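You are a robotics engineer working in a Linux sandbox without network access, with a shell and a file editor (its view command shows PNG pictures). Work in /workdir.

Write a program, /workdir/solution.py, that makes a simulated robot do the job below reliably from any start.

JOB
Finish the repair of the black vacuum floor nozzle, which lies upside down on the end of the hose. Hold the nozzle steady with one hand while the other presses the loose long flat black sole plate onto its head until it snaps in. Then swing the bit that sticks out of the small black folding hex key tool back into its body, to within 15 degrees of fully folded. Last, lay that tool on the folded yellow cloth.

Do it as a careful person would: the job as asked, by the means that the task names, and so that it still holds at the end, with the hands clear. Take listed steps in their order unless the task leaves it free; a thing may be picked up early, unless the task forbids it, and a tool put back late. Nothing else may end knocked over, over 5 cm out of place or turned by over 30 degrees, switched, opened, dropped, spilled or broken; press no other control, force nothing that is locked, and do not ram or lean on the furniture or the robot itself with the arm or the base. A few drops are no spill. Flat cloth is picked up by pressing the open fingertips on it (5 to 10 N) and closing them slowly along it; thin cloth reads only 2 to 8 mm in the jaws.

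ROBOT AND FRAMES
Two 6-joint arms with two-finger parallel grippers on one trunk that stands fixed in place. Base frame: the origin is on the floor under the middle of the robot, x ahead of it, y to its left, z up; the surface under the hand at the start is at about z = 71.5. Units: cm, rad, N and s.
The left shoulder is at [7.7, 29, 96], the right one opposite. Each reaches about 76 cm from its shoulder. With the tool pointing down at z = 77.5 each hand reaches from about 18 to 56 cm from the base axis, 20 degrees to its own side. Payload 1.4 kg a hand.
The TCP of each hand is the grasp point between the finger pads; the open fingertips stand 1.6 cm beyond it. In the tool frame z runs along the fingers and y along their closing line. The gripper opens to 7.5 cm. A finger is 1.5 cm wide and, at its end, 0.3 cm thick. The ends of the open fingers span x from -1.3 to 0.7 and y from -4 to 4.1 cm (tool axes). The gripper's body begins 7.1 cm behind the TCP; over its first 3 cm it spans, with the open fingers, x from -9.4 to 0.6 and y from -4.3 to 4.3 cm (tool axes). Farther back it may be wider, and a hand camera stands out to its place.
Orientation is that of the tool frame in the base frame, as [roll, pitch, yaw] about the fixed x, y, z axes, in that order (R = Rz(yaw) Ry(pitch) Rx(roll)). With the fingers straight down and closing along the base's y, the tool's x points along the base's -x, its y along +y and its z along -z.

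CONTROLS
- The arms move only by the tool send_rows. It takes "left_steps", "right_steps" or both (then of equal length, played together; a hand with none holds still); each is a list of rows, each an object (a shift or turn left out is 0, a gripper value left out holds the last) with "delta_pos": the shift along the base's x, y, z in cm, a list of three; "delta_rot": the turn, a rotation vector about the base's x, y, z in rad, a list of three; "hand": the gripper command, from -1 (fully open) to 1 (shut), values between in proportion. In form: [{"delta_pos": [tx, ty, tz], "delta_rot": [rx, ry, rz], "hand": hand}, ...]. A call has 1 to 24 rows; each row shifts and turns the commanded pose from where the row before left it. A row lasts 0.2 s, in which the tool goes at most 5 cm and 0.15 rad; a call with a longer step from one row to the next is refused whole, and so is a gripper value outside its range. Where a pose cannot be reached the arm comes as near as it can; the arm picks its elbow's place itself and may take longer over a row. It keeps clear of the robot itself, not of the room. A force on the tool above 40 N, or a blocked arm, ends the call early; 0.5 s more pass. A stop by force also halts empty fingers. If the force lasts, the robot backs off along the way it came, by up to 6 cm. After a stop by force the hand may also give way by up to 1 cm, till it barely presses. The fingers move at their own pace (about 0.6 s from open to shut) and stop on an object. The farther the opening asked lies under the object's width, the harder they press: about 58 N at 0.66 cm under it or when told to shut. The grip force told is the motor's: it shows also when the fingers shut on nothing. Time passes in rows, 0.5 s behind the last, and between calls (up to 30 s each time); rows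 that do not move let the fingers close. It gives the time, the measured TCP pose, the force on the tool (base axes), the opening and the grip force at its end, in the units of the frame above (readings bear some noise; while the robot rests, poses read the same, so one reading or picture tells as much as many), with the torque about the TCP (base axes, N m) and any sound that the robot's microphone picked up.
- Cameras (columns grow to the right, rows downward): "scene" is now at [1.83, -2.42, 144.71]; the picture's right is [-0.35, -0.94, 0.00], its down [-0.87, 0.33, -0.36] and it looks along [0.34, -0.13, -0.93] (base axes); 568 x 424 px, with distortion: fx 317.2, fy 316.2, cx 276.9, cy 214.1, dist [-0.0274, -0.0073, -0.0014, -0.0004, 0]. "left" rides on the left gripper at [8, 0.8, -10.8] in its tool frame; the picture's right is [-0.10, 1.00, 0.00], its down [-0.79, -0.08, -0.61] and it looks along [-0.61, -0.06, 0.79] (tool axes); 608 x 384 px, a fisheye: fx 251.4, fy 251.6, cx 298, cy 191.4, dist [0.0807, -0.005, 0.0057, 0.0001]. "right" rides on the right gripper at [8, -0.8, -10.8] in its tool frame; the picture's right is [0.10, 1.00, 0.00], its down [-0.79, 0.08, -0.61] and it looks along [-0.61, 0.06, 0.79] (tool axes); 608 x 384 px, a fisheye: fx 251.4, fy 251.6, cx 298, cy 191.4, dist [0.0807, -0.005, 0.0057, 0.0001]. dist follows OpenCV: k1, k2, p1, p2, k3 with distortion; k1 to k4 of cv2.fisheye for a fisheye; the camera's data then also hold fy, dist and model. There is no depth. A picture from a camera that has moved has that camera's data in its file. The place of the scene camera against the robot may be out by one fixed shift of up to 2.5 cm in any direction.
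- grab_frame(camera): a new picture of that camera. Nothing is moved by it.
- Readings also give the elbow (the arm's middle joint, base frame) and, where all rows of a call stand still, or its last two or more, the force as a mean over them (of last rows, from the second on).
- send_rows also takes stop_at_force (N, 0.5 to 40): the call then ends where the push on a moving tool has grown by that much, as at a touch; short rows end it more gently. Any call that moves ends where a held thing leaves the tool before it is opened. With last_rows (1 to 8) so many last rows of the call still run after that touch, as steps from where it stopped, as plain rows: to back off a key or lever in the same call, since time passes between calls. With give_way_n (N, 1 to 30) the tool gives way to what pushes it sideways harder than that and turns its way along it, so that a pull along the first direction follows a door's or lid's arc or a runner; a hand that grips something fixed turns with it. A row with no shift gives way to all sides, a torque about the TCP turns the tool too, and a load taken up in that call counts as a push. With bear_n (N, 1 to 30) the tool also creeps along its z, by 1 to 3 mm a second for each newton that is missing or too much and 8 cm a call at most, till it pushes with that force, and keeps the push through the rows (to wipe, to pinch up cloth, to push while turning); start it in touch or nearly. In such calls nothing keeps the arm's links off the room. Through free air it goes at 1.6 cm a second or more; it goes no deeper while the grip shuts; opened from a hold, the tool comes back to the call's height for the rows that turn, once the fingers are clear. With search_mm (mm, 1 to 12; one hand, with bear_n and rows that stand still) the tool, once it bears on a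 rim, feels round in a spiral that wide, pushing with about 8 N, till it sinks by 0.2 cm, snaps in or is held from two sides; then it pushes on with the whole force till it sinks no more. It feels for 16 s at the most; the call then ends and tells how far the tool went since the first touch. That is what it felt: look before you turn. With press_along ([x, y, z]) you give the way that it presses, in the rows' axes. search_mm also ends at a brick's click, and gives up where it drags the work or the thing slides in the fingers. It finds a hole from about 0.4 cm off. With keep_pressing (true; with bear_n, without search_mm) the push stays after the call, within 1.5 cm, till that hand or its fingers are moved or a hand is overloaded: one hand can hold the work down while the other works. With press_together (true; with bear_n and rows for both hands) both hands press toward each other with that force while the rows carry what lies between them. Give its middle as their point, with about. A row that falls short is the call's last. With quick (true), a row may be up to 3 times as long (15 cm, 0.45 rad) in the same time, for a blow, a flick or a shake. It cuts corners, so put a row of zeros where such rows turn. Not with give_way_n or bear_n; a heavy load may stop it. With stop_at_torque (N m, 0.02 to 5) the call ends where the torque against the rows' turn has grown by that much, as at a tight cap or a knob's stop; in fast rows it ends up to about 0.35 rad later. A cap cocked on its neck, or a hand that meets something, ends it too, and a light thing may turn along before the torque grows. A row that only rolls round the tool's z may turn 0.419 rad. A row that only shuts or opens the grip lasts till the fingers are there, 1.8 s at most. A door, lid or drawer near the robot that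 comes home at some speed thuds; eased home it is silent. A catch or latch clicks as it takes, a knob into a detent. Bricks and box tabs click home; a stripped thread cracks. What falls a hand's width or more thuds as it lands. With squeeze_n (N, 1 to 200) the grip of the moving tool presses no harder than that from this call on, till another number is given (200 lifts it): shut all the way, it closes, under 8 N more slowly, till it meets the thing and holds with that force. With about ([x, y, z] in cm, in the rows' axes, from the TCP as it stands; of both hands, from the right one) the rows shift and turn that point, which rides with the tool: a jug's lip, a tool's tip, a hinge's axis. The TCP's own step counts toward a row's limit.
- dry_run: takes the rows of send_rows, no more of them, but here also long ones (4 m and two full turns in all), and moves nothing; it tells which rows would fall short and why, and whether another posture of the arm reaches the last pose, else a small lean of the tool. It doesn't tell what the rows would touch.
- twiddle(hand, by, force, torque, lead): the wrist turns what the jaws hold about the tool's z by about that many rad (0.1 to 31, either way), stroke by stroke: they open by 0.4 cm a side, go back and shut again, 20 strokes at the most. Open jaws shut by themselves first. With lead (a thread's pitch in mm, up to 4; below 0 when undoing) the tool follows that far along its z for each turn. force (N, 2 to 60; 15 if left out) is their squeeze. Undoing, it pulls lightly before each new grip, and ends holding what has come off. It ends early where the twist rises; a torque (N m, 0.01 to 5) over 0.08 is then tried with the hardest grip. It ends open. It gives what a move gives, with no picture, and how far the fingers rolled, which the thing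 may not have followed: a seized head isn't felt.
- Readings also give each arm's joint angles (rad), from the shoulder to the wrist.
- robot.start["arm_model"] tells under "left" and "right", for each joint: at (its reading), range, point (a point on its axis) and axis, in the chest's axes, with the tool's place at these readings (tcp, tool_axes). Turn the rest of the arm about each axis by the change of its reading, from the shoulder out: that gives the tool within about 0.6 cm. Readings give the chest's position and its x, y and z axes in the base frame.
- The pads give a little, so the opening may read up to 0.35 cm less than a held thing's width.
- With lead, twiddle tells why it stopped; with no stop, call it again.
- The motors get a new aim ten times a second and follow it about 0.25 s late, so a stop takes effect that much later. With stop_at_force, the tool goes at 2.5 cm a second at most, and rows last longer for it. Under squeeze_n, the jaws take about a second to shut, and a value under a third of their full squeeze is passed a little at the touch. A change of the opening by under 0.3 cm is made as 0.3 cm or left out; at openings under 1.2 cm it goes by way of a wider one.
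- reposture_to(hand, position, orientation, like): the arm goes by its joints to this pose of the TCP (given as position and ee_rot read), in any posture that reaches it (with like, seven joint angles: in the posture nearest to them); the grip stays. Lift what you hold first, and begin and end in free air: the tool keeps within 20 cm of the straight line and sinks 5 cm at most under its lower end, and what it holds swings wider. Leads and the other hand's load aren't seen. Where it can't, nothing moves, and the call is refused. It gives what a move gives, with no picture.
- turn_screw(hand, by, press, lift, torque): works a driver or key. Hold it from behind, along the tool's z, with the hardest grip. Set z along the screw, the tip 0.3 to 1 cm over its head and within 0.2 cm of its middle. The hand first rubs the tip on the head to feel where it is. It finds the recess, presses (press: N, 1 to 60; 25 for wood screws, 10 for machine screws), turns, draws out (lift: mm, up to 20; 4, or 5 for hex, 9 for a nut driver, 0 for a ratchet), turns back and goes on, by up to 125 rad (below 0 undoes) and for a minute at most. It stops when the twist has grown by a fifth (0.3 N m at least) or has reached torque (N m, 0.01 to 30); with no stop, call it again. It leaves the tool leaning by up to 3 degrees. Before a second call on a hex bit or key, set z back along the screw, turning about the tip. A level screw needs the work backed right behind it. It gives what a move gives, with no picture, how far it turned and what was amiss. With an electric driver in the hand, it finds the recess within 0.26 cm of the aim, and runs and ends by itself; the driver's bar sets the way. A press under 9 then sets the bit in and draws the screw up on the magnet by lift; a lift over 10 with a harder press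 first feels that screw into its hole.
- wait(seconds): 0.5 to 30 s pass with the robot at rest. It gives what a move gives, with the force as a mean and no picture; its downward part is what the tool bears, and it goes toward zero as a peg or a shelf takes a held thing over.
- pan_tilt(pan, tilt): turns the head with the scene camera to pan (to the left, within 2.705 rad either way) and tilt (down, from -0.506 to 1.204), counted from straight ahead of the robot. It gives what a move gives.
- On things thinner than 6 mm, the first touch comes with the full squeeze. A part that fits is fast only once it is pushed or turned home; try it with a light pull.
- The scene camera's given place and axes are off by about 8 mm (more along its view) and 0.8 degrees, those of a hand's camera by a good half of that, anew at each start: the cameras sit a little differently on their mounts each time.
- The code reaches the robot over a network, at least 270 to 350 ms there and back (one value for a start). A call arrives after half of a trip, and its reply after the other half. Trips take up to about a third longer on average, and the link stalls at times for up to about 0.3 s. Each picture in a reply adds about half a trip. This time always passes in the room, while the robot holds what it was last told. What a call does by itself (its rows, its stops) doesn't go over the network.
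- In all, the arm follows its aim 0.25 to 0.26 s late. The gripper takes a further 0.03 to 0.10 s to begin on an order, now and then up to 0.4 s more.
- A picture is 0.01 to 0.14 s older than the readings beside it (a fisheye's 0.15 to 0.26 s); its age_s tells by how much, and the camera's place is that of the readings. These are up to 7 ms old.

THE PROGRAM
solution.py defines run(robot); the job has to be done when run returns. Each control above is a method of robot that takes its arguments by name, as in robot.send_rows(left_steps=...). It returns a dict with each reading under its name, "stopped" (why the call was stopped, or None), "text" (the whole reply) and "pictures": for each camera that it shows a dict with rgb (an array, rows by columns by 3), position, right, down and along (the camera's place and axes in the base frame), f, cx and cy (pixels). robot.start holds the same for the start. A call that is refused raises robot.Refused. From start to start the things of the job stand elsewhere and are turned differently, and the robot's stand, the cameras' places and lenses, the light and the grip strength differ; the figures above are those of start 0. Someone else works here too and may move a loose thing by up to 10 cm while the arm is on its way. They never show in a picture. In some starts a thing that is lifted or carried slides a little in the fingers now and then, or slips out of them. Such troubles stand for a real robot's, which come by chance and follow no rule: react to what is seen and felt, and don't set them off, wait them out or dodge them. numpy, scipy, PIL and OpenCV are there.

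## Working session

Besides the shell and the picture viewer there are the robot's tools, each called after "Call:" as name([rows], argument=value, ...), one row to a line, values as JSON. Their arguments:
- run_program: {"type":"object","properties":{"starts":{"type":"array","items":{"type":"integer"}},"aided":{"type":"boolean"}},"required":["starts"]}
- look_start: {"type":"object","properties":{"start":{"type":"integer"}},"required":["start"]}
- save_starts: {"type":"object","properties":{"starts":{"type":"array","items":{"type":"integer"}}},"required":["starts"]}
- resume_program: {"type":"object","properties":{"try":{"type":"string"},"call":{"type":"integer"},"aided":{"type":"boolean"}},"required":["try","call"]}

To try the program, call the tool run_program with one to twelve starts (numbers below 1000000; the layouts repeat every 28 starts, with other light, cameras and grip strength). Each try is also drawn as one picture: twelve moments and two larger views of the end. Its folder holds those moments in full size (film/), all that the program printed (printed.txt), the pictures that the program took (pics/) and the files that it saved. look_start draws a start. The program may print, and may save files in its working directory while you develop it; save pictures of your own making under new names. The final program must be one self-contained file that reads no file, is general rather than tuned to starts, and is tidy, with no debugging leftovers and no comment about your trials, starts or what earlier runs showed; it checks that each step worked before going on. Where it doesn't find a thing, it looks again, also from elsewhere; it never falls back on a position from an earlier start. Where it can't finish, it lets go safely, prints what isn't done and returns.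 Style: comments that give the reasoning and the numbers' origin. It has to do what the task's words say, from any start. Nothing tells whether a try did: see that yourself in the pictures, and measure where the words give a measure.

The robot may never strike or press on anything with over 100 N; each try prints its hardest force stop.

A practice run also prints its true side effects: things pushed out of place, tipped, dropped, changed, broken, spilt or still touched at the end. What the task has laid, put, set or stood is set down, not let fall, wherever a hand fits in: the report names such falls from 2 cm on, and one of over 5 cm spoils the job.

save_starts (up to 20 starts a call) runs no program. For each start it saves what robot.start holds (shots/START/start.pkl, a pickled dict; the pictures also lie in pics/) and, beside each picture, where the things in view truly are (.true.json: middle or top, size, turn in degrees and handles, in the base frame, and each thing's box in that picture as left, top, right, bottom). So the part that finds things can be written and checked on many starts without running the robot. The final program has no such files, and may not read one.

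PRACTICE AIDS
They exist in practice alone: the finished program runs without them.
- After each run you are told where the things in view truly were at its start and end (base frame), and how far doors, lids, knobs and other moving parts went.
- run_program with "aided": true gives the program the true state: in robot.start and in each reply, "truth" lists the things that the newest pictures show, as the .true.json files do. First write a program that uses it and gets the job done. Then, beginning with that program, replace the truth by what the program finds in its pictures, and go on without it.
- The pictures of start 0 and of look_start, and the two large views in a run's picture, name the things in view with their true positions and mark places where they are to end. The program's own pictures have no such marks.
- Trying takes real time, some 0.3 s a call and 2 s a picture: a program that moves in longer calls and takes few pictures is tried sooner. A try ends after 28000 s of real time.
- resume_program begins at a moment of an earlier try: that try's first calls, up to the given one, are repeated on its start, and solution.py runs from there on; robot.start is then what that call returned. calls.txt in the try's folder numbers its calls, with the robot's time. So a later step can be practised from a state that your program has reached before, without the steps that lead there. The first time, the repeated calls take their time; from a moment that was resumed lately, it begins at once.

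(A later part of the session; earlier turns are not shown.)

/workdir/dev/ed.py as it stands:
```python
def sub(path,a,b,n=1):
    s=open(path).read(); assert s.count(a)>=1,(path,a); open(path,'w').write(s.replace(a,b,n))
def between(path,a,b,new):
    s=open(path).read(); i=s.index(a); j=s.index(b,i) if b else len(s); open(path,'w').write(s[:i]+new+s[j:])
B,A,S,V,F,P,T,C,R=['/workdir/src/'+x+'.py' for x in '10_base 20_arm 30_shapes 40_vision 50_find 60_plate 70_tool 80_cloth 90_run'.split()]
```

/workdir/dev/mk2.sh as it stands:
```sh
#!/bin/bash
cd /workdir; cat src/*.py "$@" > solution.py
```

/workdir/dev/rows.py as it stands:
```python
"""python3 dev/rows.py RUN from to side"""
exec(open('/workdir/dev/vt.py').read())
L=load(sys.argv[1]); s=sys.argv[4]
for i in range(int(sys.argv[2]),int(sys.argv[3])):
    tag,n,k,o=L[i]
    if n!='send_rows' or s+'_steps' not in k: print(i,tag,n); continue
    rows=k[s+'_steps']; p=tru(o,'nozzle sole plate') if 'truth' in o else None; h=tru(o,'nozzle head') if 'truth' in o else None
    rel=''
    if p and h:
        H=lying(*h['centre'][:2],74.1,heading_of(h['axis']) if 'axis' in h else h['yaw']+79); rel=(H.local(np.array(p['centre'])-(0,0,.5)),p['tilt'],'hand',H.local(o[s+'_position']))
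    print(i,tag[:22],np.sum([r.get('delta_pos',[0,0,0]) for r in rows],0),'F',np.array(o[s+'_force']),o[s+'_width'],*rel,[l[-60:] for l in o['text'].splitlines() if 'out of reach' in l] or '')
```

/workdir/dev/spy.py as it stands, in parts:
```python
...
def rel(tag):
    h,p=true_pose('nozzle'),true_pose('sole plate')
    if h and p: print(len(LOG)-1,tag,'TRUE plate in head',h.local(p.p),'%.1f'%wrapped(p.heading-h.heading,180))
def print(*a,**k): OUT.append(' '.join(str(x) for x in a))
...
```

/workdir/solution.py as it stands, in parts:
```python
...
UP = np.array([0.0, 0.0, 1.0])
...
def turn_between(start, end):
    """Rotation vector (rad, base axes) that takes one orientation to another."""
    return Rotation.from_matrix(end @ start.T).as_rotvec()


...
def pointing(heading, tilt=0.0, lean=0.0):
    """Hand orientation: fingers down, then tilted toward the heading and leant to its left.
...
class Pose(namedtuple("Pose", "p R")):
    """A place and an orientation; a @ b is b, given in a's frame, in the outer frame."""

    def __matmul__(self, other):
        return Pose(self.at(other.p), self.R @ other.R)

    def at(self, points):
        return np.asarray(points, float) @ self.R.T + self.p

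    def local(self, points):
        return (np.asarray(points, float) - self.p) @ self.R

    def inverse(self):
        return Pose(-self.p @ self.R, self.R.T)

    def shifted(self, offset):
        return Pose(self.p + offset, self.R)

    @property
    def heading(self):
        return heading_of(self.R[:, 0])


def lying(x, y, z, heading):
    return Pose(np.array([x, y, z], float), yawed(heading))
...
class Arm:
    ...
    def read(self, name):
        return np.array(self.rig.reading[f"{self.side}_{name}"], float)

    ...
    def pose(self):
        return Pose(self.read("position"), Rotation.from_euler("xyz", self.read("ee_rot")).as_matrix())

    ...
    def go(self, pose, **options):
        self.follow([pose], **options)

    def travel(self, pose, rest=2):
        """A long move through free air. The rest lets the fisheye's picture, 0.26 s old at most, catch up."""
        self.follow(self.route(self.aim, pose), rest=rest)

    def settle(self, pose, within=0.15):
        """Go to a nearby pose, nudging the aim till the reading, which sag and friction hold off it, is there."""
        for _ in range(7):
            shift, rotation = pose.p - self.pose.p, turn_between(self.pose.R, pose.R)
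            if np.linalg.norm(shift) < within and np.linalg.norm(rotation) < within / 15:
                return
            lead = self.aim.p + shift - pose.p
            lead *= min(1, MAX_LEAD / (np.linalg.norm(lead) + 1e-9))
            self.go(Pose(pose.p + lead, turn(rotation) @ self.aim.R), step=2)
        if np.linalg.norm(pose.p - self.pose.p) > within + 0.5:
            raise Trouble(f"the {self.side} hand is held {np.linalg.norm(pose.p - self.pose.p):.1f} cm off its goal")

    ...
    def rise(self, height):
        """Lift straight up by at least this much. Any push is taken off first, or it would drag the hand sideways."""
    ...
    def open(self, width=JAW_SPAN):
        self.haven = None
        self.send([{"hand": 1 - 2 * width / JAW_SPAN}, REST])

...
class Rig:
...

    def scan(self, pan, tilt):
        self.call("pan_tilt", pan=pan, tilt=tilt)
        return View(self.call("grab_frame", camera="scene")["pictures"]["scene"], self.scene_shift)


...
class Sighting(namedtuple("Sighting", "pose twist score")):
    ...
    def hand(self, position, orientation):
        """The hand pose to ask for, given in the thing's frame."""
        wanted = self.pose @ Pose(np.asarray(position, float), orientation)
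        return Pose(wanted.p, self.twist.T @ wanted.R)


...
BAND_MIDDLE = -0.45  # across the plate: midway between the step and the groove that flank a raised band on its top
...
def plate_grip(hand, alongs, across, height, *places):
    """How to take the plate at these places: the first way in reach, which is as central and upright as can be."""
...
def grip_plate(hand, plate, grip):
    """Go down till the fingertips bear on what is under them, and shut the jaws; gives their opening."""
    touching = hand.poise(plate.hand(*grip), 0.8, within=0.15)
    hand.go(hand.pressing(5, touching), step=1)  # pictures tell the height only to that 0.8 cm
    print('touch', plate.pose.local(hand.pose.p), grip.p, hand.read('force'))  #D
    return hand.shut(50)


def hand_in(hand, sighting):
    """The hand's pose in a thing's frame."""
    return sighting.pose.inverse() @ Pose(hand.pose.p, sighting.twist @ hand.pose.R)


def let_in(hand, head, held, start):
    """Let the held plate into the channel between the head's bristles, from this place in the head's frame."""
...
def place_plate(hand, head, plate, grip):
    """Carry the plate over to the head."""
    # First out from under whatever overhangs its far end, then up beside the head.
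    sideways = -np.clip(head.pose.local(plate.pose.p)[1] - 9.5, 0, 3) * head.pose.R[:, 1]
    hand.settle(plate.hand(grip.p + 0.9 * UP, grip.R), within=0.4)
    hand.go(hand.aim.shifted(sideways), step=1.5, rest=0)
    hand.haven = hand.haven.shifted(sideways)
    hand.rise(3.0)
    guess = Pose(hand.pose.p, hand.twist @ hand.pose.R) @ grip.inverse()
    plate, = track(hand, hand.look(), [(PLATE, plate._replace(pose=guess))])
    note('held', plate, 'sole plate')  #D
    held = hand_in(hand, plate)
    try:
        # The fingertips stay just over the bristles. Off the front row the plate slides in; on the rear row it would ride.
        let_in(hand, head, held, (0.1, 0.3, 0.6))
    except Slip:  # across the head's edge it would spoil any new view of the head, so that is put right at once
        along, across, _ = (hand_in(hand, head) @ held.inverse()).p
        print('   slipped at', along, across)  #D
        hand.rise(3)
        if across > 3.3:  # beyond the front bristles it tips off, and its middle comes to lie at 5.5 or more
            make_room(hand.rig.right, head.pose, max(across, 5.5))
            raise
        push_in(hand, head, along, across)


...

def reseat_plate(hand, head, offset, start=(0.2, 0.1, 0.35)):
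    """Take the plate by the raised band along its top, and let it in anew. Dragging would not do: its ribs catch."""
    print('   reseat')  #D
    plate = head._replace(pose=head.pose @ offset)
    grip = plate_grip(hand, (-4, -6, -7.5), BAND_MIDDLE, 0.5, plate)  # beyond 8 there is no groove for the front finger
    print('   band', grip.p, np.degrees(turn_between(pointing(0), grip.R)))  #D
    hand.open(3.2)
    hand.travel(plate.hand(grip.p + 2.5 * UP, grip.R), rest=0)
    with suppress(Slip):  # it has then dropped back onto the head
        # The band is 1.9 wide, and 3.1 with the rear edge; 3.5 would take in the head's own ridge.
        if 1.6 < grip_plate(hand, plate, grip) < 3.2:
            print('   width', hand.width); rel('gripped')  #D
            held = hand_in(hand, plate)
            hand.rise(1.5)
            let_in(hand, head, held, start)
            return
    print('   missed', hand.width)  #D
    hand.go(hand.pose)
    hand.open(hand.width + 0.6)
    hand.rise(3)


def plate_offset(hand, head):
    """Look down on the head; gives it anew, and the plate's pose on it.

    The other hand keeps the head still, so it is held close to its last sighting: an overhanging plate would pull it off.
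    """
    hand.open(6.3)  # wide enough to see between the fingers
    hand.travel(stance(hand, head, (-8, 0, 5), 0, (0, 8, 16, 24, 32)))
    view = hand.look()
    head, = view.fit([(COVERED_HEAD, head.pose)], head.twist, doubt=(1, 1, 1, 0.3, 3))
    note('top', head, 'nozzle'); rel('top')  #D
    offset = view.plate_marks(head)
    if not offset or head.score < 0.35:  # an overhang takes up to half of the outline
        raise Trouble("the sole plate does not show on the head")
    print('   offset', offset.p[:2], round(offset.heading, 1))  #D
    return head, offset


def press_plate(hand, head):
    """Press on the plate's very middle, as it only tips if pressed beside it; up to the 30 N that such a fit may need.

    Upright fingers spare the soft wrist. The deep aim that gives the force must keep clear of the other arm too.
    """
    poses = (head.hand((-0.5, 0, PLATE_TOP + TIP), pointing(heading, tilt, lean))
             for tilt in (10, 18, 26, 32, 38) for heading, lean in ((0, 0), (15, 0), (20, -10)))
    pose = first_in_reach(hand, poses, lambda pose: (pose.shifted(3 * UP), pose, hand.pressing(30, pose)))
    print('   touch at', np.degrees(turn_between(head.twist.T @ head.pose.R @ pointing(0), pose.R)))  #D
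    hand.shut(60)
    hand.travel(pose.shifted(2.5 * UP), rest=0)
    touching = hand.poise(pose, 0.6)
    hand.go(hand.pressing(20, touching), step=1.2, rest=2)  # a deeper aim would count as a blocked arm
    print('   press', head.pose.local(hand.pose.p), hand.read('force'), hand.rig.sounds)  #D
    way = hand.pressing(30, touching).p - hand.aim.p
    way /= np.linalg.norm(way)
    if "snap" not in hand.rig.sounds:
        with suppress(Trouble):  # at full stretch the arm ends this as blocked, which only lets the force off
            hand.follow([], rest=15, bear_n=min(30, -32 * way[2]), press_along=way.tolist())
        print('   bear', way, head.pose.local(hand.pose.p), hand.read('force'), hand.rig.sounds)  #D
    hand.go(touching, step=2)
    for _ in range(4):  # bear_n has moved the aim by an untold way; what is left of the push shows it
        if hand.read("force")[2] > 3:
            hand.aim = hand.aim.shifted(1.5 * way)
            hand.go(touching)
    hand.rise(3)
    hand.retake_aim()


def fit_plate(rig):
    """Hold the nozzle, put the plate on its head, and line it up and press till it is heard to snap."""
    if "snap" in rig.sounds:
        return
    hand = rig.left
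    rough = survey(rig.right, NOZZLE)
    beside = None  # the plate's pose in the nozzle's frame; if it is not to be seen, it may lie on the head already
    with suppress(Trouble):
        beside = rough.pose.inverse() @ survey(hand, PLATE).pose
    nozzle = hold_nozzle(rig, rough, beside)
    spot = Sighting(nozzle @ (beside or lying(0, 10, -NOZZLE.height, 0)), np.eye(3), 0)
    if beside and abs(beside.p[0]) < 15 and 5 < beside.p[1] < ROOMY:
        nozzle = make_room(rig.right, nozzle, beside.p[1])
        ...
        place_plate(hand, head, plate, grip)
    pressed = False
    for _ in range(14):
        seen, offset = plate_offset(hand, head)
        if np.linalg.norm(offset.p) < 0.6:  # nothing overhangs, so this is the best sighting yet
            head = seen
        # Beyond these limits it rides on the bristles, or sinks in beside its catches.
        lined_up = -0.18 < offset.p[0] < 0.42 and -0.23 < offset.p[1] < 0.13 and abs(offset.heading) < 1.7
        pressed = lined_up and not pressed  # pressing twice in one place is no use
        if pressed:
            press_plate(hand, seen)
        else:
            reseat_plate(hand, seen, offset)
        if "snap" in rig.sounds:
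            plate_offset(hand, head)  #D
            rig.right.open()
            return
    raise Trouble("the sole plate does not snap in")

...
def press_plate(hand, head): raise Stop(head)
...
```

```bash
cd /workdir && python3 dev/rows.py 063_start5007 222 238 left | cut -c1-170;  python3 dev/rows.py 063_start5001 230 242 left | cut -c1-170; grep -E "top noz|bare noz" runs/063_start5007/out.txt | cut -c1-120
```

```text
222 travel<plate_offset [-1.8   2.28 -1.81] F [-10.3   7.8   0.8] 6.34 [-0.45  0.92  0.2 ] 7 hand [-6.88 -0.48  6.17] 
223 plate_offset<dev_run grab_frame
224 may_follow<reaches dry_run
225 open<reseat_plate [0 0 0] F [-0.1  0.3  0.4] 3.24 [-0.45  0.92  0.2 ] 7 hand [-6.79 -0.45  6.05] 
226 travel<reseat_plate [ 2.15 -2.97 -0.02] F [ 1.4 -0.8 -1.4] 3.24 [-0.45  0.92  0.2 ] 7 hand [-3.64 -0.35  4.62] 
227 settle<poise [ 0.13 -0.3  -0.77] F [-0.3 -0.8 -0.7] 3.24 [-0.45  0.92  0.2 ] 7 hand [-3.23 -0.29  4.27] 
228 settle<poise [-0.16 -0.   -0.42] F [-1.7  2.3 -0.3] 3.24 [-0.45  0.92  0.2 ] 7 hand [-3.26 -0.54  4.27] 
229 settle<poise [ 0.07  0.12 -0.42] F [-4.4  3.4  0.1] 3.24 [-0.45  0.92  0.2 ] 7 hand [-3.27 -0.48  4.27] 
230 settle<poise [ 0.02  0.08 -0.42] F [-5.   3.  -0.2] 3.24 [-0.45  0.92  0.2 ] 7 hand [-3.23 -0.42  4.13] 
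231 settle<poise [-0.05  0.08 -0.28] F [-4.6  2.3  0.8] 3.24 [-0.45  0.92  0.2 ] 7 hand [-3.08 -0.36  3.9 ] 
232 settle<poise [-0.19  0.17 -0.05] F [-1.8  0.8  1.2] 3.24 [-0.45  0.92  0.2 ] 7 hand [-3.08 -0.32  3.87] 
233 settle<poise [-0.22  0.14 -0.02] F [ 1.7 -0.4 -0.3] 3.24 [-0.45  0.92  0.2 ] 8 hand [-3.58 -0.57  3.27] 
234 open<dev_run [0 0 0] F [ 2.9 -1.1  0.1] 7.49 [-0.63  1.9   0.5 ] 1 hand [-3.59 -0.52  3.28] 
235 rise<dev_run [ 0.17 -0.09  3.32] F [ 1.2  0.3 -3.3] 7.49 [-0.57  1.98  0.4 ] 7 hand [-3.75 -0.68  5.33] 
236 rise<dev_run [0.   0.   1.15] F [-0.4  0.5 -2. ] 7.49 [-0.57  1.98  0.4 ] 7 hand [-3.71 -0.62  6.81] 
237 retake_aim<dev_run reposture_to
230 settle<poise [-0.23  0.16 -0.23] F [-6.6  3.9  2.2] 3.23 [-0.14 -0.39  0.2 ] 7 hand [-3.34 -0.81  3.  ] 
231 settle<poise [-0.22  0.18 -0.22] F [10.2 -4.5  4.2] 3.23 [-0.14 -0.39  0.2 ] 7 hand [-3.33 -0.86  3.  ] 
232 settle<poise [-0.19  0.21 -0.22] F [ 5.8 -3.9  4.4] 3.23 [-0.14 -0.39  0.2 ] 7 hand [-3.42 -0.8   2.96] 
233 settle<poise [-0.15  0.09 -0.14] F [-4.6  1.9  3.2] 3.23 [-0.14 -0.39  0.2 ] 7 hand [-3.42 -0.79  2.94] 
234 settle<poise [-0.03  0.04  0.04] F [-5.6  2.6  3.2] 3.23 [-0.14 -0.39  0.2 ] 7 hand [-3.43 -0.76  2.95] 
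235 grip_plate<reseat_plat [-1.23  0.66 -2.8 ] F [-8.5  3.6 10.9] 3.23 [-0.14 -0.39  0.2 ] 7 hand [-3.45 -0.84  2.79] 
236 shut<grip_plate [0 0 0] F [-2.3  0.6  9.2] 0.0 [ 0.   0.  -0.1] 0 hand [-3.54 -0.93  2.27] 
237 reseat_plate<dev_run [ 2.47 -1.21  3.8 ] F [ 2.1 -2.   1. ] 0.0 [ 0.   0.  -0.1] 0 hand [-3.5  -0.77  2.46] 
238 open<reseat_plate [0 0 0] F [-5.5  1.  -0.4] 0.6 [ 0.06  0.08 -0.1 ] 0 hand [-3.53 -0.74  2.58] 
239 rise<reseat_plate [0.16 0.09 3.51] F [ 1.4 -0.7 -2.4] 0.6 [ 0.06  0.08 -0.1 ] 0 hand [-3.99 -0.9   4.25] 
240 rise<reseat_plate [0.   0.   1.53] F [ 0.5 -0.2 -3.1] 0.6 [ 0.06  0.08 -0.1 ] 0 hand [-3.74 -0.78  6.13] 
241 open<plate_offset [0 0 0] F [ 5.3 -2.3 -1.1] 6.33 [ 0.06  0.08 -0.1 ] 0 hand [-3.68 -0.72  6.31] 
40 bare nozzle 0.78 [53.71 -1.68 74.75] -56.5 tw [-4.3  0.6 -0.5] err [ 1.21 -0.68  0.65] -0.5
85 bare nozzle 0.79 [53.5  -1.35 74.7 ] -56.5 tw [-4.3  0.7 -0.5] err [ 1.04 -0.7   0.6 ] -0.5
115 top nozzle 0.82 [53.42 -1.45 74.66] -56.8 tw [-4.6  0.5 -0.4] err [ 1.07 -0.83  0.56] -1.2
144 top nozzle 0.82 [53.63 -1.29 74.63] -56.5 tw [-4.8  0.4 -0.5] err [ 1.05 -0.57  0.53] -1.3
148 top nozzle 0.82 [53.56 -1.24 74.66] -56.5 tw [-5.   0.5 -0.5] err [ 0.97 -0.6   0.56] -1.3
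175 top nozzle 0.68 [53.45 -1.21 74.99] -56.5 tw [-5.3  0.7 -0.5] err [ 0.96 -0.73  0.89] -1.3
194 top nozzle 0.84 [53.56 -1.2  74.67] -56.3 tw [-5.1  0.5 -0.5] err [ 1.02 -0.64  0.57] -1.1
223 top nozzle 0.68 [53.36 -1.28 75.05] -57.0 tw [-5.1 -0.6 -0.5] err [ 0.97 -0.85  0.95] -1.8
241 top nozzle 0.55 [53.28 -1.22 74.74] -56.3 tw [-5.2  0.6 -0.5] err [ 0.87 -0.88  0.64] -1.1
274 top nozzle 0.79 [53.48 -1.13 74.68] -56.2 tw [-4.9  0.3 -0.5] err [ 0.92 -0.67  0.58] -1.0
298 top nozzle 0.70 [53.56 -1.29 74.7 ] -56.4 tw [-5.   0.4 -0.5] err [ 1.01 -0.63  0.6 ] -1.2
330 top nozzle 0.80 [53.51 -1.25 74.72] -56.2 tw [-5.2  0.6 -0.5] err [ 1.03 -0.71  0.62] -1.1
360 top nozzle 0.83 [53.53 -1.24 74.69] -56.2 tw [-5.2  0.5 -0.5] err [ 1.04 -0.69  0.59] -1.0
389 top nozzle 0.85 [53.49 -1.28 74.68] -56.2 tw [-5.2  0.5 -0.5] err [ 1.05 -0.74  0.58] -1.0
422 top nozzle 0.82 [53.6  -1.48 74.63] -56.5 tw [-5.2  0.5 -0.5] err [ 1.06 -0.72  0.53] -0.5
446 top nozzle 0.84 [53.47 -1.34 74.66] -56.3 tw [-5.2  0.5 -0.5] err [ 1.   -0.73  0.56] -1.1
478 top nozzle 0.84 [53.47 -1.39 74.68] -56.2 tw [-5.2  0.5 -0.5] err [ 1.05 -0.76  0.58] -1.0
```

```bash
cd /workdir && cat > /tmp/e4.py <<'EOF'
exec(open('/workdir/dev/ed.py').read())
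sub(A,'''        for _ in range(7):
            shift, rotation = pose.p - self.pose.p, turn_between(self.pose.R, pose.R)
            if np.linalg.norm(shift) < within and np.linalg.norm(rotation) < within / 15:
''','''        for enough in [within] * 7 + [within + 0.4] * 3:  # joints that stick and slip may not come nearer
            shift, rotation = pose.p - self.pose.p, turn_between(self.pose.R, pose.R)
            if np.linalg.norm(shift) < enough and np.linalg.norm(rotation) < enough / 15:
''')
sub(A,'''    def scan(self, pan, tilt):''','''    @property
    def snapped(self):
        """Whether the sole plate was heard to snap in, and not to pop out since."""
        return self.sounds.rfind("snap") > self.sounds.rfind("pop")

    def scan(self, pan, tilt):''')
sub(P,'let_in(hand, head, held, (0.1, 0.3, 0.6))','let_in(hand, head, held, (0.03, 0.3, 0.6))')
between(P,'def reseat_plate','def plate_offset','''def reseat_plate(hand, head, offset):
    """Take the plate by the raised band along its top, and let it in anew. Dragging would not do: its ribs catch."""
    print('   reseat')  #D
    plate = head._replace(pose=head.pose @ offset)
    grip = plate_grip(hand, (-4, -6, -7.5), BAND_MIDDLE, 0.5, plate)  # beyond 8 there is no groove for the front finger
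    print('   band', grip.p, np.degrees(turn_between(pointing(0), grip.R)))  #D
    across = 0.35 if offset.p[1] < -0.2 else 0.12  # taken off the rear bristles it hangs askew, and falls back by 0.25
    hand.open(3.2)
    hand.travel(plate.hand(grip.p + 2.5 * UP, grip.R), rest=0)
    with suppress(Slip):  # it has then dropped back onto the head
        # The band is 1.9 wide, and 3.1 with the rear edge; 3.5 would take in the head's own ridge.
        if 1.6 < grip_plate(hand, plate, grip) < 3.2 and not hand.rig.snapped:
            print('   width', hand.width); rel('gripped')  #D
            held = hand_in(hand, plate)
            hand.rise(1.5)
            let_in(hand, head, held, (0.07, across, 0.35))
            return
    print('   missed', hand.width)  #D
    hand.go(hand.pose)
    hand.open(hand.width + 0.6)
    hand.rise(3)


''')
sub(P,'''    if "snap" not in hand.rig.sounds:''','''    if not hand.rig.snapped:''')
sub(P,'''    if "snap" in rig.sounds:
        return
''','''    if rig.snapped:
        return
''')
sub(P,'''        pressed = lined_up and not pressed  # pressing twice in one place is no use
        if pressed:
            press_plate(hand, seen)
        else:
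            reseat_plate(hand, seen, offset)
        if "snap" in rig.sounds:
''','''        pressed = rig.snapped or lined_up and not pressed  # if one press has not done it, a second will not
        if pressed:
            press_plate(hand, seen)
        else:
            reseat_plate(hand, seen, offset)
        if pressed and rig.snapped:
''')
EOF
python3 /tmp/e4.py; dev/mk2.sh dev/spy.py; python3 -c "import ast;ast.parse(open('/workdir/solution.py').read())"; cat dev/sum.py
```

```text
"""short summary of dev runs"""
import sys,glob,re
for d in sorted(glob.glob(f'/workdir/runs/{sys.argv[1]}_*')):
    try: t=open(d+'/out.txt').read()
    except Exception: continue
    print(d[14:],'reseat',t.count('reseat'),'press',t.count('   press'),'bear',t.count('   bear'),'drags',t.count('drag '),'grasps',t.count('felt'),'cam',re.findall(r'camera \w+ (\S+)',t),'tip',[m.split()[2] for m in re.findall(r'   tip \[(.*?)\]',t)],'flat',re.findall(r'flat TRUE bit (\S+)',t),'high',t.count(' high '))
```

Call:
run_program(starts=[10,5007,5019,5001,6003,6008,6013,6018], aided=true)

```text
start 10: the program ran to its end; ended at 544 s after 359 calls; force stops 0; side effects: none; picture: runs/064_start10/film.png
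truly, at the start (base frame, cm): vacuum floor nozzle middle [45.2, 2.1, 73.5], turned 105.0 degrees; nozzle head middle [53.7, 6.5, 72.8], turned to 0.0 degrees (shut -14.0, open 14.0); fold-out cross-head bit middle [59.4, -19.1, 72.5], turned to 178.0 degrees (shut 0.0, open 180.0); folding hex key tool middle [58.9, -13.8, 72.6], turned -172.0 degrees; folded cleaning cloth middle [39.6, -24.0, 72.5], turned -135.0 degrees; vacuum hose handle middle [30.8, -9.4, 73.4], turned 105.0 degrees; near nozzle wheel middle [46.4, 6.9, 74.4], turned to 0.0 degrees (shut 0.0, open 360.0); plastic chip middle [15.2, -22.7, 71.6], turned -165.0 degrees; steel parts dish middle [44.2, -40.7, 72.3], turned -131.0 degrees; far nozzle wheel middle [51.4, -0.5, 74.4], turned to 0.0 degrees (shut 0.0, open 360.0); nozzle sole plate middle [63.0, 14.9, 72.0], turned -135.0 degrees
truly, at the end (base frame, cm): vacuum floor nozzle middle [45.2, 2.4, 73.5], turned 105.0 degrees; nozzle head middle [53.7, 6.7, 72.8], turned to -0.0 degrees (shut -14.0, open 14.0); fold-out cross-head bit middle [37.3, -23.4, 74.3], turned to 12.9 degrees (shut 0.0, open 180.0); folding hex key tool middle [38.7, -23.2, 74.6], turned 104.0 degrees; folded cleaning cloth middle [39.5, -23.4, 72.5], turned -135.0 degrees; two millimetre hex key middle [36.9, -24.6, 74.7], turned to 0.2 degrees (shut 0.0, open 180.0); steel parts dish middle [44.2, -40.7, 72.3], turned -131.0 degrees; three millimetre hex key middle [36.5, -22.8, 74.7], turned to 0.2 degrees (shut 0.0, open 180.0); five millimetre hex key middle [40.8, -23.0, 74.7], turned to 0.2 degrees (shut 0.0, open 180.0); six millimetre hex key middle [40.6, -22.1, 74.7], turned to 0.2 degrees (shut 0.0, open 180.0); plastic chip middle [15.2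, -22.7, 71.6], turned -165.0 degrees; vacuum hose handle middle [30.8, -9.2, 73.4], turned 106.0 degrees; near nozzle wheel middle [46.4, 7.2, 74.4], turned to 0.0 degrees (shut 0.0, open 360.0)
truly, parts that move: nozzle head turns from -14 (shut) to 14 (open) degrees: 0 at the start, -0.3 to 0.1 on the way, -0 at the end; fold-out cross-head bit turns from 0 (shut) to 180 (open) degrees: 178 at the start, 12.8 to 180 on the way, 12.9 at the end; near nozzle wheel turns from 0 (shut) to 360 (open) degrees: 0 at the start, 0 to 0 on the way, 0 at the end; far nozzle wheel turns from 0 (shut) to 360 (open) degrees: 0 at the start, 0 to 0 on the way, 0 at the end; six millimetre hex key turns from 0 (shut) to 180 (open) degrees: 0 at the start, 0 to 0.2 on the way, 0.2 at the end; five millimetre hex key turns from 0 (shut) to 180 (open) degrees: 0 at the start, 0 to 0.2 on the way, 0.2 at the end; four millimetre hex key turns from 0 (shut) to 180 (open) degrees: 0 at the start, 0 to 0.2 on the way, 0.2 at the end; two millimetre hex key turns from 0 (shut) to 180 (open) degrees: 0 at the start, 0 to 0.2 on the way, 0.2 at the end
Done: the sole plate is snapped in, and the folded tool lies on the cloth.

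start 5007: the program ran to its end; ended at 292 s after 183 calls; force stops 0; side effects: none; picture: runs/064_start5007/film.png
truly, at the start (base frame, cm): vacuum floor nozzle middle [45.2, -5.0, 73.5], turned 105.0 degrees; nozzle head middle [53.7, -0.6, 72.8], turned to 0.0 degrees (shut -14.0, open 14.0); folding hex key tool middle [59.2, -18.7, 72.6], turned -56.0 degrees; folded cleaning cloth middle [39.6, -31.1, 72.5], turned -135.0 degrees; near nozzle wheel middle [46.4, -0.2, 74.4], turned to 0.0 degrees (shut 0.0, open 360.0); vacuum hose handle middle [30.8, -16.5, 73.4], turned 105.0 degrees; far nozzle wheel middle [51.4, -7.5, 74.4], turned to 0.0 degrees (shut 0.0, open 360.0); plastic chip middle [15.2, -29.7, 71.6], turned -165.0 degrees; steel parts dish middle [44.2, -47.7, 72.3], turned -131.0 degrees; nozzle sole plate middle [63.0, 7.8, 72.0], turned -135.0 degrees
truly, at the end (base frame, cm): vacuum floor nozzle middle [45.1, -4.6, 73.5], turned 105.0 degrees; nozzle head middle [53.6, -0.2, 72.8], turned to -0.0 degrees (shut -14.0, open 14.0); fold-out cross-head bit middle [39.9, -30.9, 74.3], turned to 12.2 degrees (shut 0.0, open 180.0); folding hex key tool middle [38.5, -30.8, 74.6], turned -85.0 degrees; folded cleaning cloth middle [39.6, -31.0, 72.5], turned -135.0 degrees; six millimetre hex key middle [36.4, -31.6, 74.7], turned to 0.1 degrees (shut 0.0, open 180.0); five millimetre hex key middle [36.3, -30.7, 74.7], turned to 0.1 degrees (shut 0.0, open 180.0); four millimetre hex key middle [36.3, -30.0, 74.7], turned to 0.1 degrees (shut 0.0, open 180.0); steel parts dish middle [44.2, -47.7, 72.3], turned -131.0 degrees; vacuum hose handle middle [30.8, -16.3, 73.4], turned 106.0 degrees; plastic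 chip middle [29.4, -8.3, 71.6], turned -165.0 degrees
truly, parts that move: nozzle head turns from -14 (shut) to 14 (open) degrees: 0 at the start, -0.1 to 0 on the way, -0 at the end; near nozzle wheel turns from 0 (shut) to 360 (open) degrees: 0 at the start, 0 to 0 on the way, 0 at the end; far nozzle wheel turns from 0 (shut) to 360 (open) degrees: 0 at the start, 0 to 0 on the way, 0 at the end; fold-out cross-head bit turns from 0 (shut) to 180 (open) degrees: 178 at the start, 12.1 to 180 on the way, 12.2 at the end; six millimetre hex key turns from 0 (shut) to 180 (open) degrees: 0 at the start, 0 to 0.1 on the way, 0.1 at the end; four millimetre hex key turns from 0 (shut) to 180 (open) degrees: 0 at the start, 0 to 0.1 on the way, 0.1 at the end; five millimetre hex key turns from 0 (shut) to 180 (open) degrees: 0 at the start, 0 to 0.1 on the way, 0.1 at the end; three millimetre hex key turns from 0 (shut) to 180 (open) degrees: 0 at the start, 0 to 0.1 on the way, 0.1 at the end
Done: the sole plate is snapped in, and the folded tool lies on the cloth.

start 5019: the program ran to its end; ended at 386 s after 246 calls; force stops 0; side effects: none; picture: runs/064_start5019/film.png
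truly, at the start (base frame, cm): vacuum floor nozzle middle [45.2, 2.1, 73.5], turned 105.0 degrees; nozzle head middle [53.7, 6.5, 72.8], turned to 0.0 degrees (shut -14.0, open 14.0); folding hex key tool middle [54.7, -12.9, 72.6], turned -51.0 degrees; folded cleaning cloth middle [39.6, -24.0, 72.5], turned -135.0 degrees; vacuum hose handle middle [30.8, -9.4, 73.4], turned 105.0 degrees; near nozzle wheel middle [46.4, 6.9, 74.4], turned to 0.0 degrees (shut 0.0, open 360.0); far nozzle wheel middle [51.4, -0.5, 74.4], turned to 0.0 degrees (shut 0.0, open 360.0); six millimetre hex key middle [53.4, -14.7, 72.7], turned to 0.0 degrees (shut 0.0, open 180.0); steel parts dish middle [44.2, -40.7, 72.3], turned -131.0 degrees; nozzle sole plate middle [63.0, 14.9, 72.0], turned -135.0 degrees
truly, at the end (base frame, cm): vacuum floor nozzle middle [45.3, 2.3, 73.5], turned 105.0 degrees; nozzle head middle [53.8, 6.7, 72.8], turned to -0.0 degrees (shut -14.0, open 14.0); fold-out cross-head bit middle [38.0, -24.0, 74.3], turned to 12.8 degrees (shut 0.0, open 180.0); folding hex key tool middle [39.4, -24.0, 74.6], turned 97.0 degrees; folded cleaning cloth middle [39.6, -23.8, 72.5], turned -135.0 degrees; two millimetre hex key middle [37.4, -25.2, 74.7], turned to 0.1 degrees (shut 0.0, open 180.0); steel parts dish middle [44.2, -40.7, 72.3], turned -131.0 degrees; three millimetre hex key middle [37.2, -23.4, 74.7], turned to 0.1 degrees (shut 0.0, open 180.0); five millimetre hex key middle [41.5, -24.1, 74.7], turned to 0.1 degrees (shut 0.0, open 180.0); six millimetre hex key middle [41.4, -23.2, 74.7], turned to 0.1 degrees (shut 0.0, open 180.0); vacuum hose handle middle [30.8, -9.2, 73.4], turned 105.0 degrees
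truly, parts that move: nozzle head turns from -14 (shut) to 14 (open) degrees: 0 at the start, -0.2 to 0.1 on the way, -0 at the end; near nozzle wheel turns from 0 (shut) to 360 (open) degrees: 0 at the start, 0 to 0 on the way, 0 at the end; far nozzle wheel turns from 0 (shut) to 360 (open) degrees: 0 at the start, 0 to 0 on the way, 0 at the end; six millimetre hex key turns from 0 (shut) to 180 (open) degrees: 0 at the start, 0 to 0.1 on the way, 0.1 at the end; fold-out cross-head bit turns from 0 (shut) to 180 (open) degrees: 178 at the start, 12.7 to 180 on the way, 12.8 at the end; five millimetre hex key turns from 0 (shut) to 180 (open) degrees: 0 at the start, 0 to 0.1 on the way, 0.1 at the end; hand vacuum switch turns from -11 (shut) to 11 (open) degrees: -11 at the start, -11 to -11 on the way, -11 at the end; four millimetre hex key turns from 0 (shut) to 180 (open) degrees: 0 at the start, 0 to 0.1 on the way, 0.1 at the end
snapping the sole plate in: stopped in row 4 (left hand): the held thing left the tool; the commanded pose is now the measured one
Done: the sole plate is snapped in, and the folded tool lies on the cloth.

start 5001: the program ran to its end; ended at 415 s after 271 calls; force stops 1, the hardest at 40 N; side effects: none; picture: runs/064_start5001/film.png
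truly, at the start (base frame, cm): vacuum floor nozzle middle [48.8, -1.5, 73.5], turned 105.0 degrees; nozzle head middle [57.2, 2.9, 72.8], turned to 0.0 degrees (shut -14.0, open 14.0); folding hex key tool middle [55.8, -21.0, 72.6], turned 67.0 degrees; folded cleaning cloth middle [43.1, -27.6, 72.5], turned -135.0 degrees; vacuum hose handle middle [34.3, -13.0, 73.4], turned 105.0 degrees; near nozzle wheel middle [49.9, 3.4, 74.4], turned to 0.0 degrees (shut 0.0, open 360.0); far nozzle wheel middle [54.9, -4.0, 74.4], turned to 0.0 degrees (shut 0.0, open 360.0); steel parts dish middle [47.7, -44.2, 72.3], turned -131.0 degrees
truly, at the end (base frame, cm): vacuum floor nozzle middle [48.7, -1.2, 73.5], turned 105.0 degrees; nozzle head middle [57.2, 3.2, 72.8], turned to -0.0 degrees (shut -14.0, open 14.0); folding hex key tool middle [43.0, -27.5, 74.6], turned -85.0 degrees; folded cleaning cloth middle [43.0, -27.7, 72.5], turned -135.0 degrees; six millimetre hex key middle [40.9, -28.3, 74.6], turned to 0.4 degrees (shut 0.0, open 180.0); five millimetre hex key middle [40.9, -27.4, 74.6], turned to 1.1 degrees (shut 0.0, open 180.0); four millimetre hex key middle [40.8, -26.8, 74.6], turned to 2.2 degrees (shut 0.0, open 180.0); steel parts dish middle [47.7, -44.2, 72.3], turned -131.0 degrees; vacuum hose handle middle [34.3, -12.8, 73.4], turned 106.0 degrees; plastic chip middle [33.0, -4.8, 71.6], turned -165.0 degrees
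truly, parts that move: nozzle head turns from -14 (shut) to 14 (open) degrees: 0 at the start, 0 to 0 on the way, -0 at the end; near nozzle wheel turns from 0 (shut) to 360 (open) degrees: 0 at the start, 0 to 0 on the way, 0 at the end; far nozzle wheel turns from 0 (shut) to 360 (open) degrees: 0 at the start, 0 to 0 on the way, 0 at the end; fold-out cross-head bit turns from 0 (shut) to 180 (open) degrees: 178 at the start, 12.7 to 178 on the way, 12.8 at the end; three millimetre hex key turns from 0 (shut) to 180 (open) degrees: 0 at the start, 0 to 2.2 on the way, 2.2 at the end; five millimetre hex key turns from 0 (shut) to 180 (open) degrees: 0 at the start, 0 to 1.1 on the way, 1.1 at the end; two millimetre hex key turns from 0 (shut) to 180 (open) degrees: 0 at the start, 0 to 1 on the way, 1 at the end; six millimetre hex key turns from 0 (shut) to 180 (open) degrees: 0 at the start, 0 to 0.4 on the way, 0.4 at the end
snapping the sole plate in: stopped in row 12 (left hand): the force on the tool passed its limit at 40 N (the readings are from after the stop); the commanded pose is now the measured one
folding the bit: stopped in row 2 (right hand): the held thing left the tool; the commanded pose is now the measured one
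Done: the sole plate is snapped in, and the folded tool lies on the cloth.

start 6003: the program ran to its end; ended at 305 s after 194 calls; force stops 0; side effects: none; picture: runs/064_start6003/film.png
truly, at the start (base frame, cm): vacuum floor nozzle middle [41.7, -1.5, 73.5], turned 105.0 degrees; nozzle head middle [50.2, 2.9, 72.8], turned to 0.0 degrees (shut -14.0, open 14.0); folding hex key tool middle [54.7, -16.0, 72.6], turned -50.0 degrees; folded cleaning cloth middle [36.1, -27.6, 72.5], turned -135.0 degrees; near nozzle wheel middle [42.9, 3.4, 74.4], turned to 0.0 degrees (shut 0.0, open 360.0); far nozzle wheel middle [47.9, -4.0, 74.4], turned to 0.0 degrees (shut 0.0, open 360.0); vacuum hose handle middle [27.3, -13.0, 73.4], turned 105.0 degrees; nozzle sole plate middle [59.5, 11.4, 72.0], turned -135.0 degrees; six millimetre hex key middle [53.5, -17.9, 72.7], turned to 0.0 degrees (shut 0.0, open 180.0); steel parts dish middle [40.7, -44.2, 72.3], turned -131.0 degrees; hand vacuum dust cup middle [71.6, 7.3, 76.8], turned -140.0 degrees; clear-handled screwdriver middle [72.8, 13.6, 72.0], turned -144.0 degrees; black hand vacuum plug middle [67.5, -32.2, 73.4], turned 110.0 degrees
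truly, at the end (base frame, cm): vacuum floor nozzle middle [41.6, -1.2, 73.5], turned 105.0 degrees; nozzle head middle [50.1, 3.3, 72.8], turned to -0.0 degrees (shut -14.0, open 14.0); fold-out cross-head bit middle [33.8, -25.9, 74.3], turned to 12.2 degrees (shut 0.0, open 180.0); folding hex key tool middle [35.2, -26.1, 74.6], turned 90.0 degrees; folded cleaning cloth middle [36.1, -27.0, 72.5], turned -135.0 degrees; two millimetre hex key middle [33.1, -27.0, 74.7], turned to 0.1 degrees (shut 0.0, open 180.0); steel parts dish middle [40.7, -44.2, 72.3], turned -131.0 degrees; three millimetre hex key middle [33.1, -25.1, 74.7], turned to 0.1 degrees (shut 0.0, open 180.0); five millimetre hex key middle [37.3, -26.4, 74.7], turned to 0.1 degrees (shut 0.0, open 180.0); six millimetre hex key middle [37.3, -25.5, 74.7], turned to 0.1 degrees (shut 0.0, open 180.0); vacuum hose handle middle [27.2, -12.8, 73.4], turned 105.0 degrees
truly, parts that move: nozzle head turns from -14 (shut) to 14 (open) degrees: 0 at the start, 0 to 0.1 on the way, -0 at the end; near nozzle wheel turns from 0 (shut) to 360 (open) degrees: 0 at the start, 0 to 0 on the way, 0 at the end; far nozzle wheel turns from 0 (shut) to 360 (open) degrees: 0 at the start, 0 to 0 on the way, 0 at the end; six millimetre hex key turns from 0 (shut) to 180 (open) degrees: 0 at the start, 0 to 0.1 on the way, 0.1 at the end; fold-out cross-head bit turns from 0 (shut) to 180 (open) degrees: 178 at the start, 12.1 to 180 on the way, 12.2 at the end; five millimetre hex key turns from 0 (shut) to 180 (open) degrees: 0 at the start, 0 to 0.1 on the way, 0.1 at the end; fan speed knob turns from 0 (shut) to 100 (open) degrees: 0 at the start, 0 to 0 on the way, 0 at the end; four millimetre hex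 key turns from 0 (shut) to 180 (open) degrees: 0 at the start, 0 to 0.1 on the way, 0.1 at the end
Done: the sole plate is snapped in, and the folded tool lies on the cloth.

start 6008: the program ran to its end; ended at 370 s after 236 calls; force stops 0; side effects: none; picture: runs/064_start6008/film.png
truly, at the start (base frame, cm): vacuum floor nozzle middle [41.7, -1.5, 73.5], turned 105.0 degrees; nozzle head middle [50.2, 2.9, 72.8], turned to 0.0 degrees (shut -14.0, open 14.0); fold-out cross-head bit middle [54.2, -17.3, 72.5], turned to 178.0 degrees (shut 0.0, open 180.0); folding hex key tool middle [59.4, -16.9, 72.6], turned 97.0 degrees; folded cleaning cloth middle [36.1, -27.6, 72.5], turned -135.0 degrees; vacuum hose handle middle [27.3, -13.0, 73.4], turned 105.0 degrees; far nozzle wheel middle [47.9, -4.0, 74.4], turned to 0.0 degrees (shut 0.0, open 360.0); near nozzle wheel middle [42.9, 3.4, 74.4], turned to 0.0 degrees (shut 0.0, open 360.0); steel parts dish middle [40.7, -44.2, 72.3], turned -131.0 degrees
truly, at the end (base frame, cm): vacuum floor nozzle middle [41.7, -1.2, 73.5], turned 102.0 degrees; nozzle head middle [50.4, 2.7, 72.8], turned to -0.0 degrees (shut -14.0, open 14.0); fold-out cross-head bit middle [34.1, -27.2, 74.3], turned to 12.9 degrees (shut 0.0, open 180.0); folding hex key tool middle [35.5, -27.3, 74.6], turned 97.0 degrees; folded cleaning cloth middle [36.1, -26.9, 72.5], turned -135.0 degrees; two millimetre hex key middle [33.6, -28.4, 74.7], turned to 0.2 degrees (shut 0.0, open 180.0); three millimetre hex key middle [33.3, -26.6, 74.7], turned to 0.2 degrees (shut 0.0, open 180.0); five millimetre hex key middle [37.7, -27.3, 74.7], turned to 0.2 degrees (shut 0.0, open 180.0); steel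 parts dish middle [40.7, -44.2, 72.3], turned -131.0 degrees; six millimetre hex key middle [37.6, -26.4, 74.7], turned to 0.2 degrees (shut 0.0, open 180.0); vacuum hose handle middle [27.1, -12.5, 73.4], turned 105.0 degrees
truly, parts that move: nozzle head turns from -14 (shut) to 14 (open) degrees: 0 at the start, 0 to 0.2 on the way, -0 at the end; fold-out cross-head bit turns from 0 (shut) to 180 (open) degrees: 178 at the start, 12.8 to 180 on the way, 12.9 at the end; far nozzle wheel turns from 0 (shut) to 360 (open) degrees: 0 at the start, 0 to 0 on the way, 0 at the end; near nozzle wheel turns from 0 (shut) to 360 (open) degrees: 0 at the start, 0 to 0 on the way, 0 at the end; two millimetre hex key turns from 0 (shut) to 180 (open) degrees: 0 at the start, 0 to 0.2 on the way, 0.2 at the end; hand vacuum switch turns from -11 (shut) to 11 (open) degrees: -11 at the start, -11 to -11 on the way, -11 at the end; fan speed knob turns from 0 (shut) to 100 (open) degrees: 0 at the start, 0 to 0 on the way, 0 at the end; three millimetre hex key turns from 0 (shut) to 180 (open) degrees: 0 at the start, 0 to 0.2 on the way, 0.2 at the end
Done: the sole plate is snapped in, and the folded tool lies on the cloth.

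start 6013: the program ran to its end; ended at 310 s after 192 calls; force stops 8, the hardest at 40 N; side effects: none; picture: runs/064_start6013/film.png
truly, at the start (base frame, cm): vacuum floor nozzle middle [45.2, -5.0, 73.5], turned 105.0 degrees; nozzle head middle [53.7, -0.6, 72.8], turned to 0.0 degrees (shut -14.0, open 14.0); fold-out cross-head bit middle [57.7, -25.9, 72.5], turned to 178.0 degrees (shut 0.0, open 180.0); folding hex key tool middle [52.7, -24.1, 72.6], turned -108.0 degrees; folded cleaning cloth middle [39.6, -31.1, 72.5], turned -135.0 degrees; vacuum hose handle middle [30.8, -16.5, 73.4], turned 105.0 degrees; six millimetre hex key middle [50.5, -24.1, 72.7], turned to 0.0 degrees (shut 0.0, open 180.0); five millimetre hex key middle [50.8, -23.2, 72.7], turned to 0.0 degrees (shut 0.0, open 180.0); steel parts dish middle [44.2, -47.7, 72.3], turned -131.0 degrees; far nozzle wheel middle [51.4, -7.5, 74.4], turned to 0.0 degrees (shut 0.0, open 360.0); near nozzle wheel middle [46.4, -0.2, 74.4], turned to 0.0 degrees (shut 0.0, open 360.0)
truly, at the end (base frame, cm): vacuum floor nozzle middle [45.1, -4.6, 73.5], turned 105.0 degrees; nozzle head middle [53.5, -0.1, 72.8], turned to -0.0 degrees (shut -14.0, open 14.0); fold-out cross-head bit middle [37.6, -30.8, 74.3], turned to 12.4 degrees (shut 0.0, open 180.0); folding hex key tool middle [39.0, -31.1, 74.6], turned 88.0 degrees; folded cleaning cloth middle [39.6, -31.1, 72.5], turned -135.0 degrees; three millimetre hex key middle [37.0, -30.0, 74.7], turned to 0.1 degrees (shut 0.0, open 180.0); six millimetre hex key middle [41.1, -30.6, 74.7], turned to 0.1 degrees (shut 0.0, open 180.0); steel parts dish middle [44.2, -47.7, 72.3], turned -131.0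 degrees; vacuum hose handle middle [30.8, -16.3, 73.4], turned 106.0 degrees
truly, parts that move: nozzle head turns from -14 (shut) to 14 (open) degrees: 0 at the start, -0.1 to 0.1 on the way, -0 at the end; fold-out cross-head bit turns from 0 (shut) to 180 (open) degrees: 178 at the start, 12.2 to 180 on the way, 12.4 at the end; six millimetre hex key turns from 0 (shut) to 180 (open) degrees: 0 at the start, 0 to 0.1 on the way, 0.1 at the end; five millimetre hex key turns from 0 (shut) to 180 (open) degrees: 0 at the start, 0 to 0.1 on the way, 0.1 at the end; far nozzle wheel turns from 0 (shut) to 360 (open) degrees: 0 at the start, 0 to 0 on the way, 0 at the end; near nozzle wheel turns from 0 (shut) to 360 (open) degrees: 0 at the start, 0 to 0 on the way, 0 at the end; hand vacuum switch turns from -11 (shut) to 11 (open) degrees: -11 at the start, -11 to -11 on the way, -11 at the end; fan speed knob turns from 0 (shut) to 100 (open) degrees: 0 at the start, 0 to 0 on the way, 0 at the end
snapping the sole plate in: stopped in row 4 (left hand): the force on the tool passed its limit at 40 N (the readings are from after the stop); the commanded pose is now the measured one
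parking the left hand: stopped in row 4 (left hand): the force on the tool passed its limit at 40 N (the readings are from after the stop); the commanded pose is now the measured one
parking the left hand: stopped in row 4 (left hand): the force on the tool passed its limit at 40 N (the readings are from after the stop); the commanded pose is now the measured one
parking the left hand: stopped in row 3 (left hand): the force on the tool passed its limit at 40 N (the readings are from after the stop); the commanded pose is now the measured one
parking the left hand: stopped in row 4 (left hand): the force on the tool passed its limit at 40 N (the readings are from after the stop); the commanded pose is now the measured one
parking the left hand: stopped in row 3 (left hand): the force on the tool passed its limit at 40 N (the readings are from after the stop); the commanded pose is now the measured one
parking the left hand: stopped in row 4 (left hand): the force on the tool passed its limit at 40 N (the readings are from after the stop); the commanded pose is now the measured one
parking the left hand: stopped in row 3 (left hand): the force on the tool passed its limit at 40 N (the readings are from after the stop); the commanded pose is now the measured one
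Done: the sole plate is snapped in, and the folded tool lies on the cloth.

start 6018: the program ran to its end; ended at 294 s after 196 calls; force stops 0; side effects: none; picture: runs/064_start6018/film.png
truly, at the start (base frame, cm): vacuum floor nozzle middle [41.7, -1.5, 73.5], turned 105.0 degrees; nozzle head middle [50.2, 2.9, 72.8], turned to 0.0 degrees (shut -14.0, open 14.0); folding hex key tool middle [54.4, -18.5, 72.6], turned -105.0 degrees; folded cleaning cloth middle [36.1, -27.6, 72.5], turned -135.0 degrees; vacuum hose handle middle [27.3, -13.0, 73.4], turned 105.0 degrees; steel parts dish middle [40.7, -44.2, 72.3], turned -131.0 degrees; six millimetre hex key middle [52.2, -18.5, 72.7], turned to 0.0 degrees (shut 0.0, open 180.0); far nozzle wheel middle [47.9, -4.0, 74.4], turned to 0.0 degrees (shut 0.0, open 360.0); near nozzle wheel middle [42.9, 3.4, 74.4], turned to 0.0 degrees (shut 0.0, open 360.0)
truly, at the end (base frame, cm): vacuum floor nozzle middle [41.7, -1.3, 73.5], turned 104.0 degrees; nozzle head middle [50.2, 3.0, 72.8], turned to -0.0 degrees (shut -14.0, open 14.0); fold-out cross-head bit middle [34.6, -27.0, 74.3], turned to 12.5 degrees (shut 0.0, open 180.0); folding hex key tool middle [36.0, -26.8, 74.6], turned 105.0 degrees; folded cleaning cloth middle [36.0, -27.2, 72.5], turned -135.0 degrees; two millimetre hex key middle [34.2, -28.2, 74.7], turned to 0.1 degrees (shut 0.0, open 180.0); three millimetre hex key middle [33.7, -26.4, 74.7], turned to 0.1 degrees (shut 0.0, open 180.0); steel parts dish middle [40.7, -44.2, 72.3], turned -131.0 degrees; five millimetre hex key middle [38.1, -26.6, 74.7], turned to 0.1 degrees (shut 0.0, open 180.0); six millimetre hex key middle [37.9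, -25.7, 74.7], turned to 0.1 degrees (shut 0.0, open 180.0); vacuum hose handle middle [27.2, -12.8, 73.4], turned 105.0 degrees
truly, parts that move: nozzle head turns from -14 (shut) to 14 (open) degrees: 0 at the start, 0 to 0 on the way, -0 at the end; six millimetre hex key turns from 0 (shut) to 180 (open) degrees: 0 at the start, 0 to 0.1 on the way, 0.1 at the end; far nozzle wheel turns from 0 (shut) to 360 (open) degrees: 0 at the start, 0 to 0 on the way, 0 at the end; near nozzle wheel turns from 0 (shut) to 360 (open) degrees: 0 at the start, 0 to 0 on the way, 0 at the end; fold-out cross-head bit turns from 0 (shut) to 180 (open) degrees: 178 at the start, 12.4 to 180 on the way, 12.5 at the end; five millimetre hex key turns from 0 (shut) to 180 (open) degrees: 0 at the start, 0 to 0.1 on the way, 0.1 at the end; four millimetre hex key turns from 0 (shut) to 180 (open) degrees: 0 at the start, 0 to 0.1 on the way, 0.1 at the end; three millimetre hex key turns from 0 (shut) to 180 (open) degrees: 0 at the start, 0 to 0.1 on the way, 0.1 at the end
Done: the sole plate is snapped in, and the folded tool lies on the cloth.
```

```bash
cd /workdir && python3 dev/sum.py 064 | cut -c1-260
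```

```text
064_start10 reseat 3 press 1 bear 0 drags 3 grasps 3 cam ['0.59', '0.61'] tip ['0.66'] flat ['14.5'] high 1
064_start5001 reseat 0 press 0 bear 0 drags 0 grasps 4 cam ['0.61', '0.62'] tip ['-0.21'] flat ['14.7'] high 2
064_start5007 reseat 0 press 1 bear 0 drags 0 grasps 2 cam ['0.61', '0.62'] tip ['0.1'] flat ['15.8'] high 1
064_start5019 reseat 0 press 1 bear 1 drags 0 grasps 2 cam ['0.6', '0.61'] tip ['0.18'] flat ['14.4'] high 1
064_start6003 reseat 0 press 1 bear 1 drags 0 grasps 2 cam ['0.63', '0.6'] tip ['0.15'] flat ['14.6'] high 1
064_start6008 reseat 0 press 1 bear 1 drags 0 grasps 3 cam ['0.59', '0.59'] tip ['0.53'] flat ['14.7'] high 1
064_start6013 reseat 0 press 1 bear 0 drags 0 grasps 2 cam ['0.59', '0.6'] tip ['0.53'] flat ['15.8'] high 1
064_start6018 reseat 0 press 1 bear 0 drags 0 grasps 2 cam ['0.6', '0.6'] tip ['0.06'] flat ['15.8'] high 1
```

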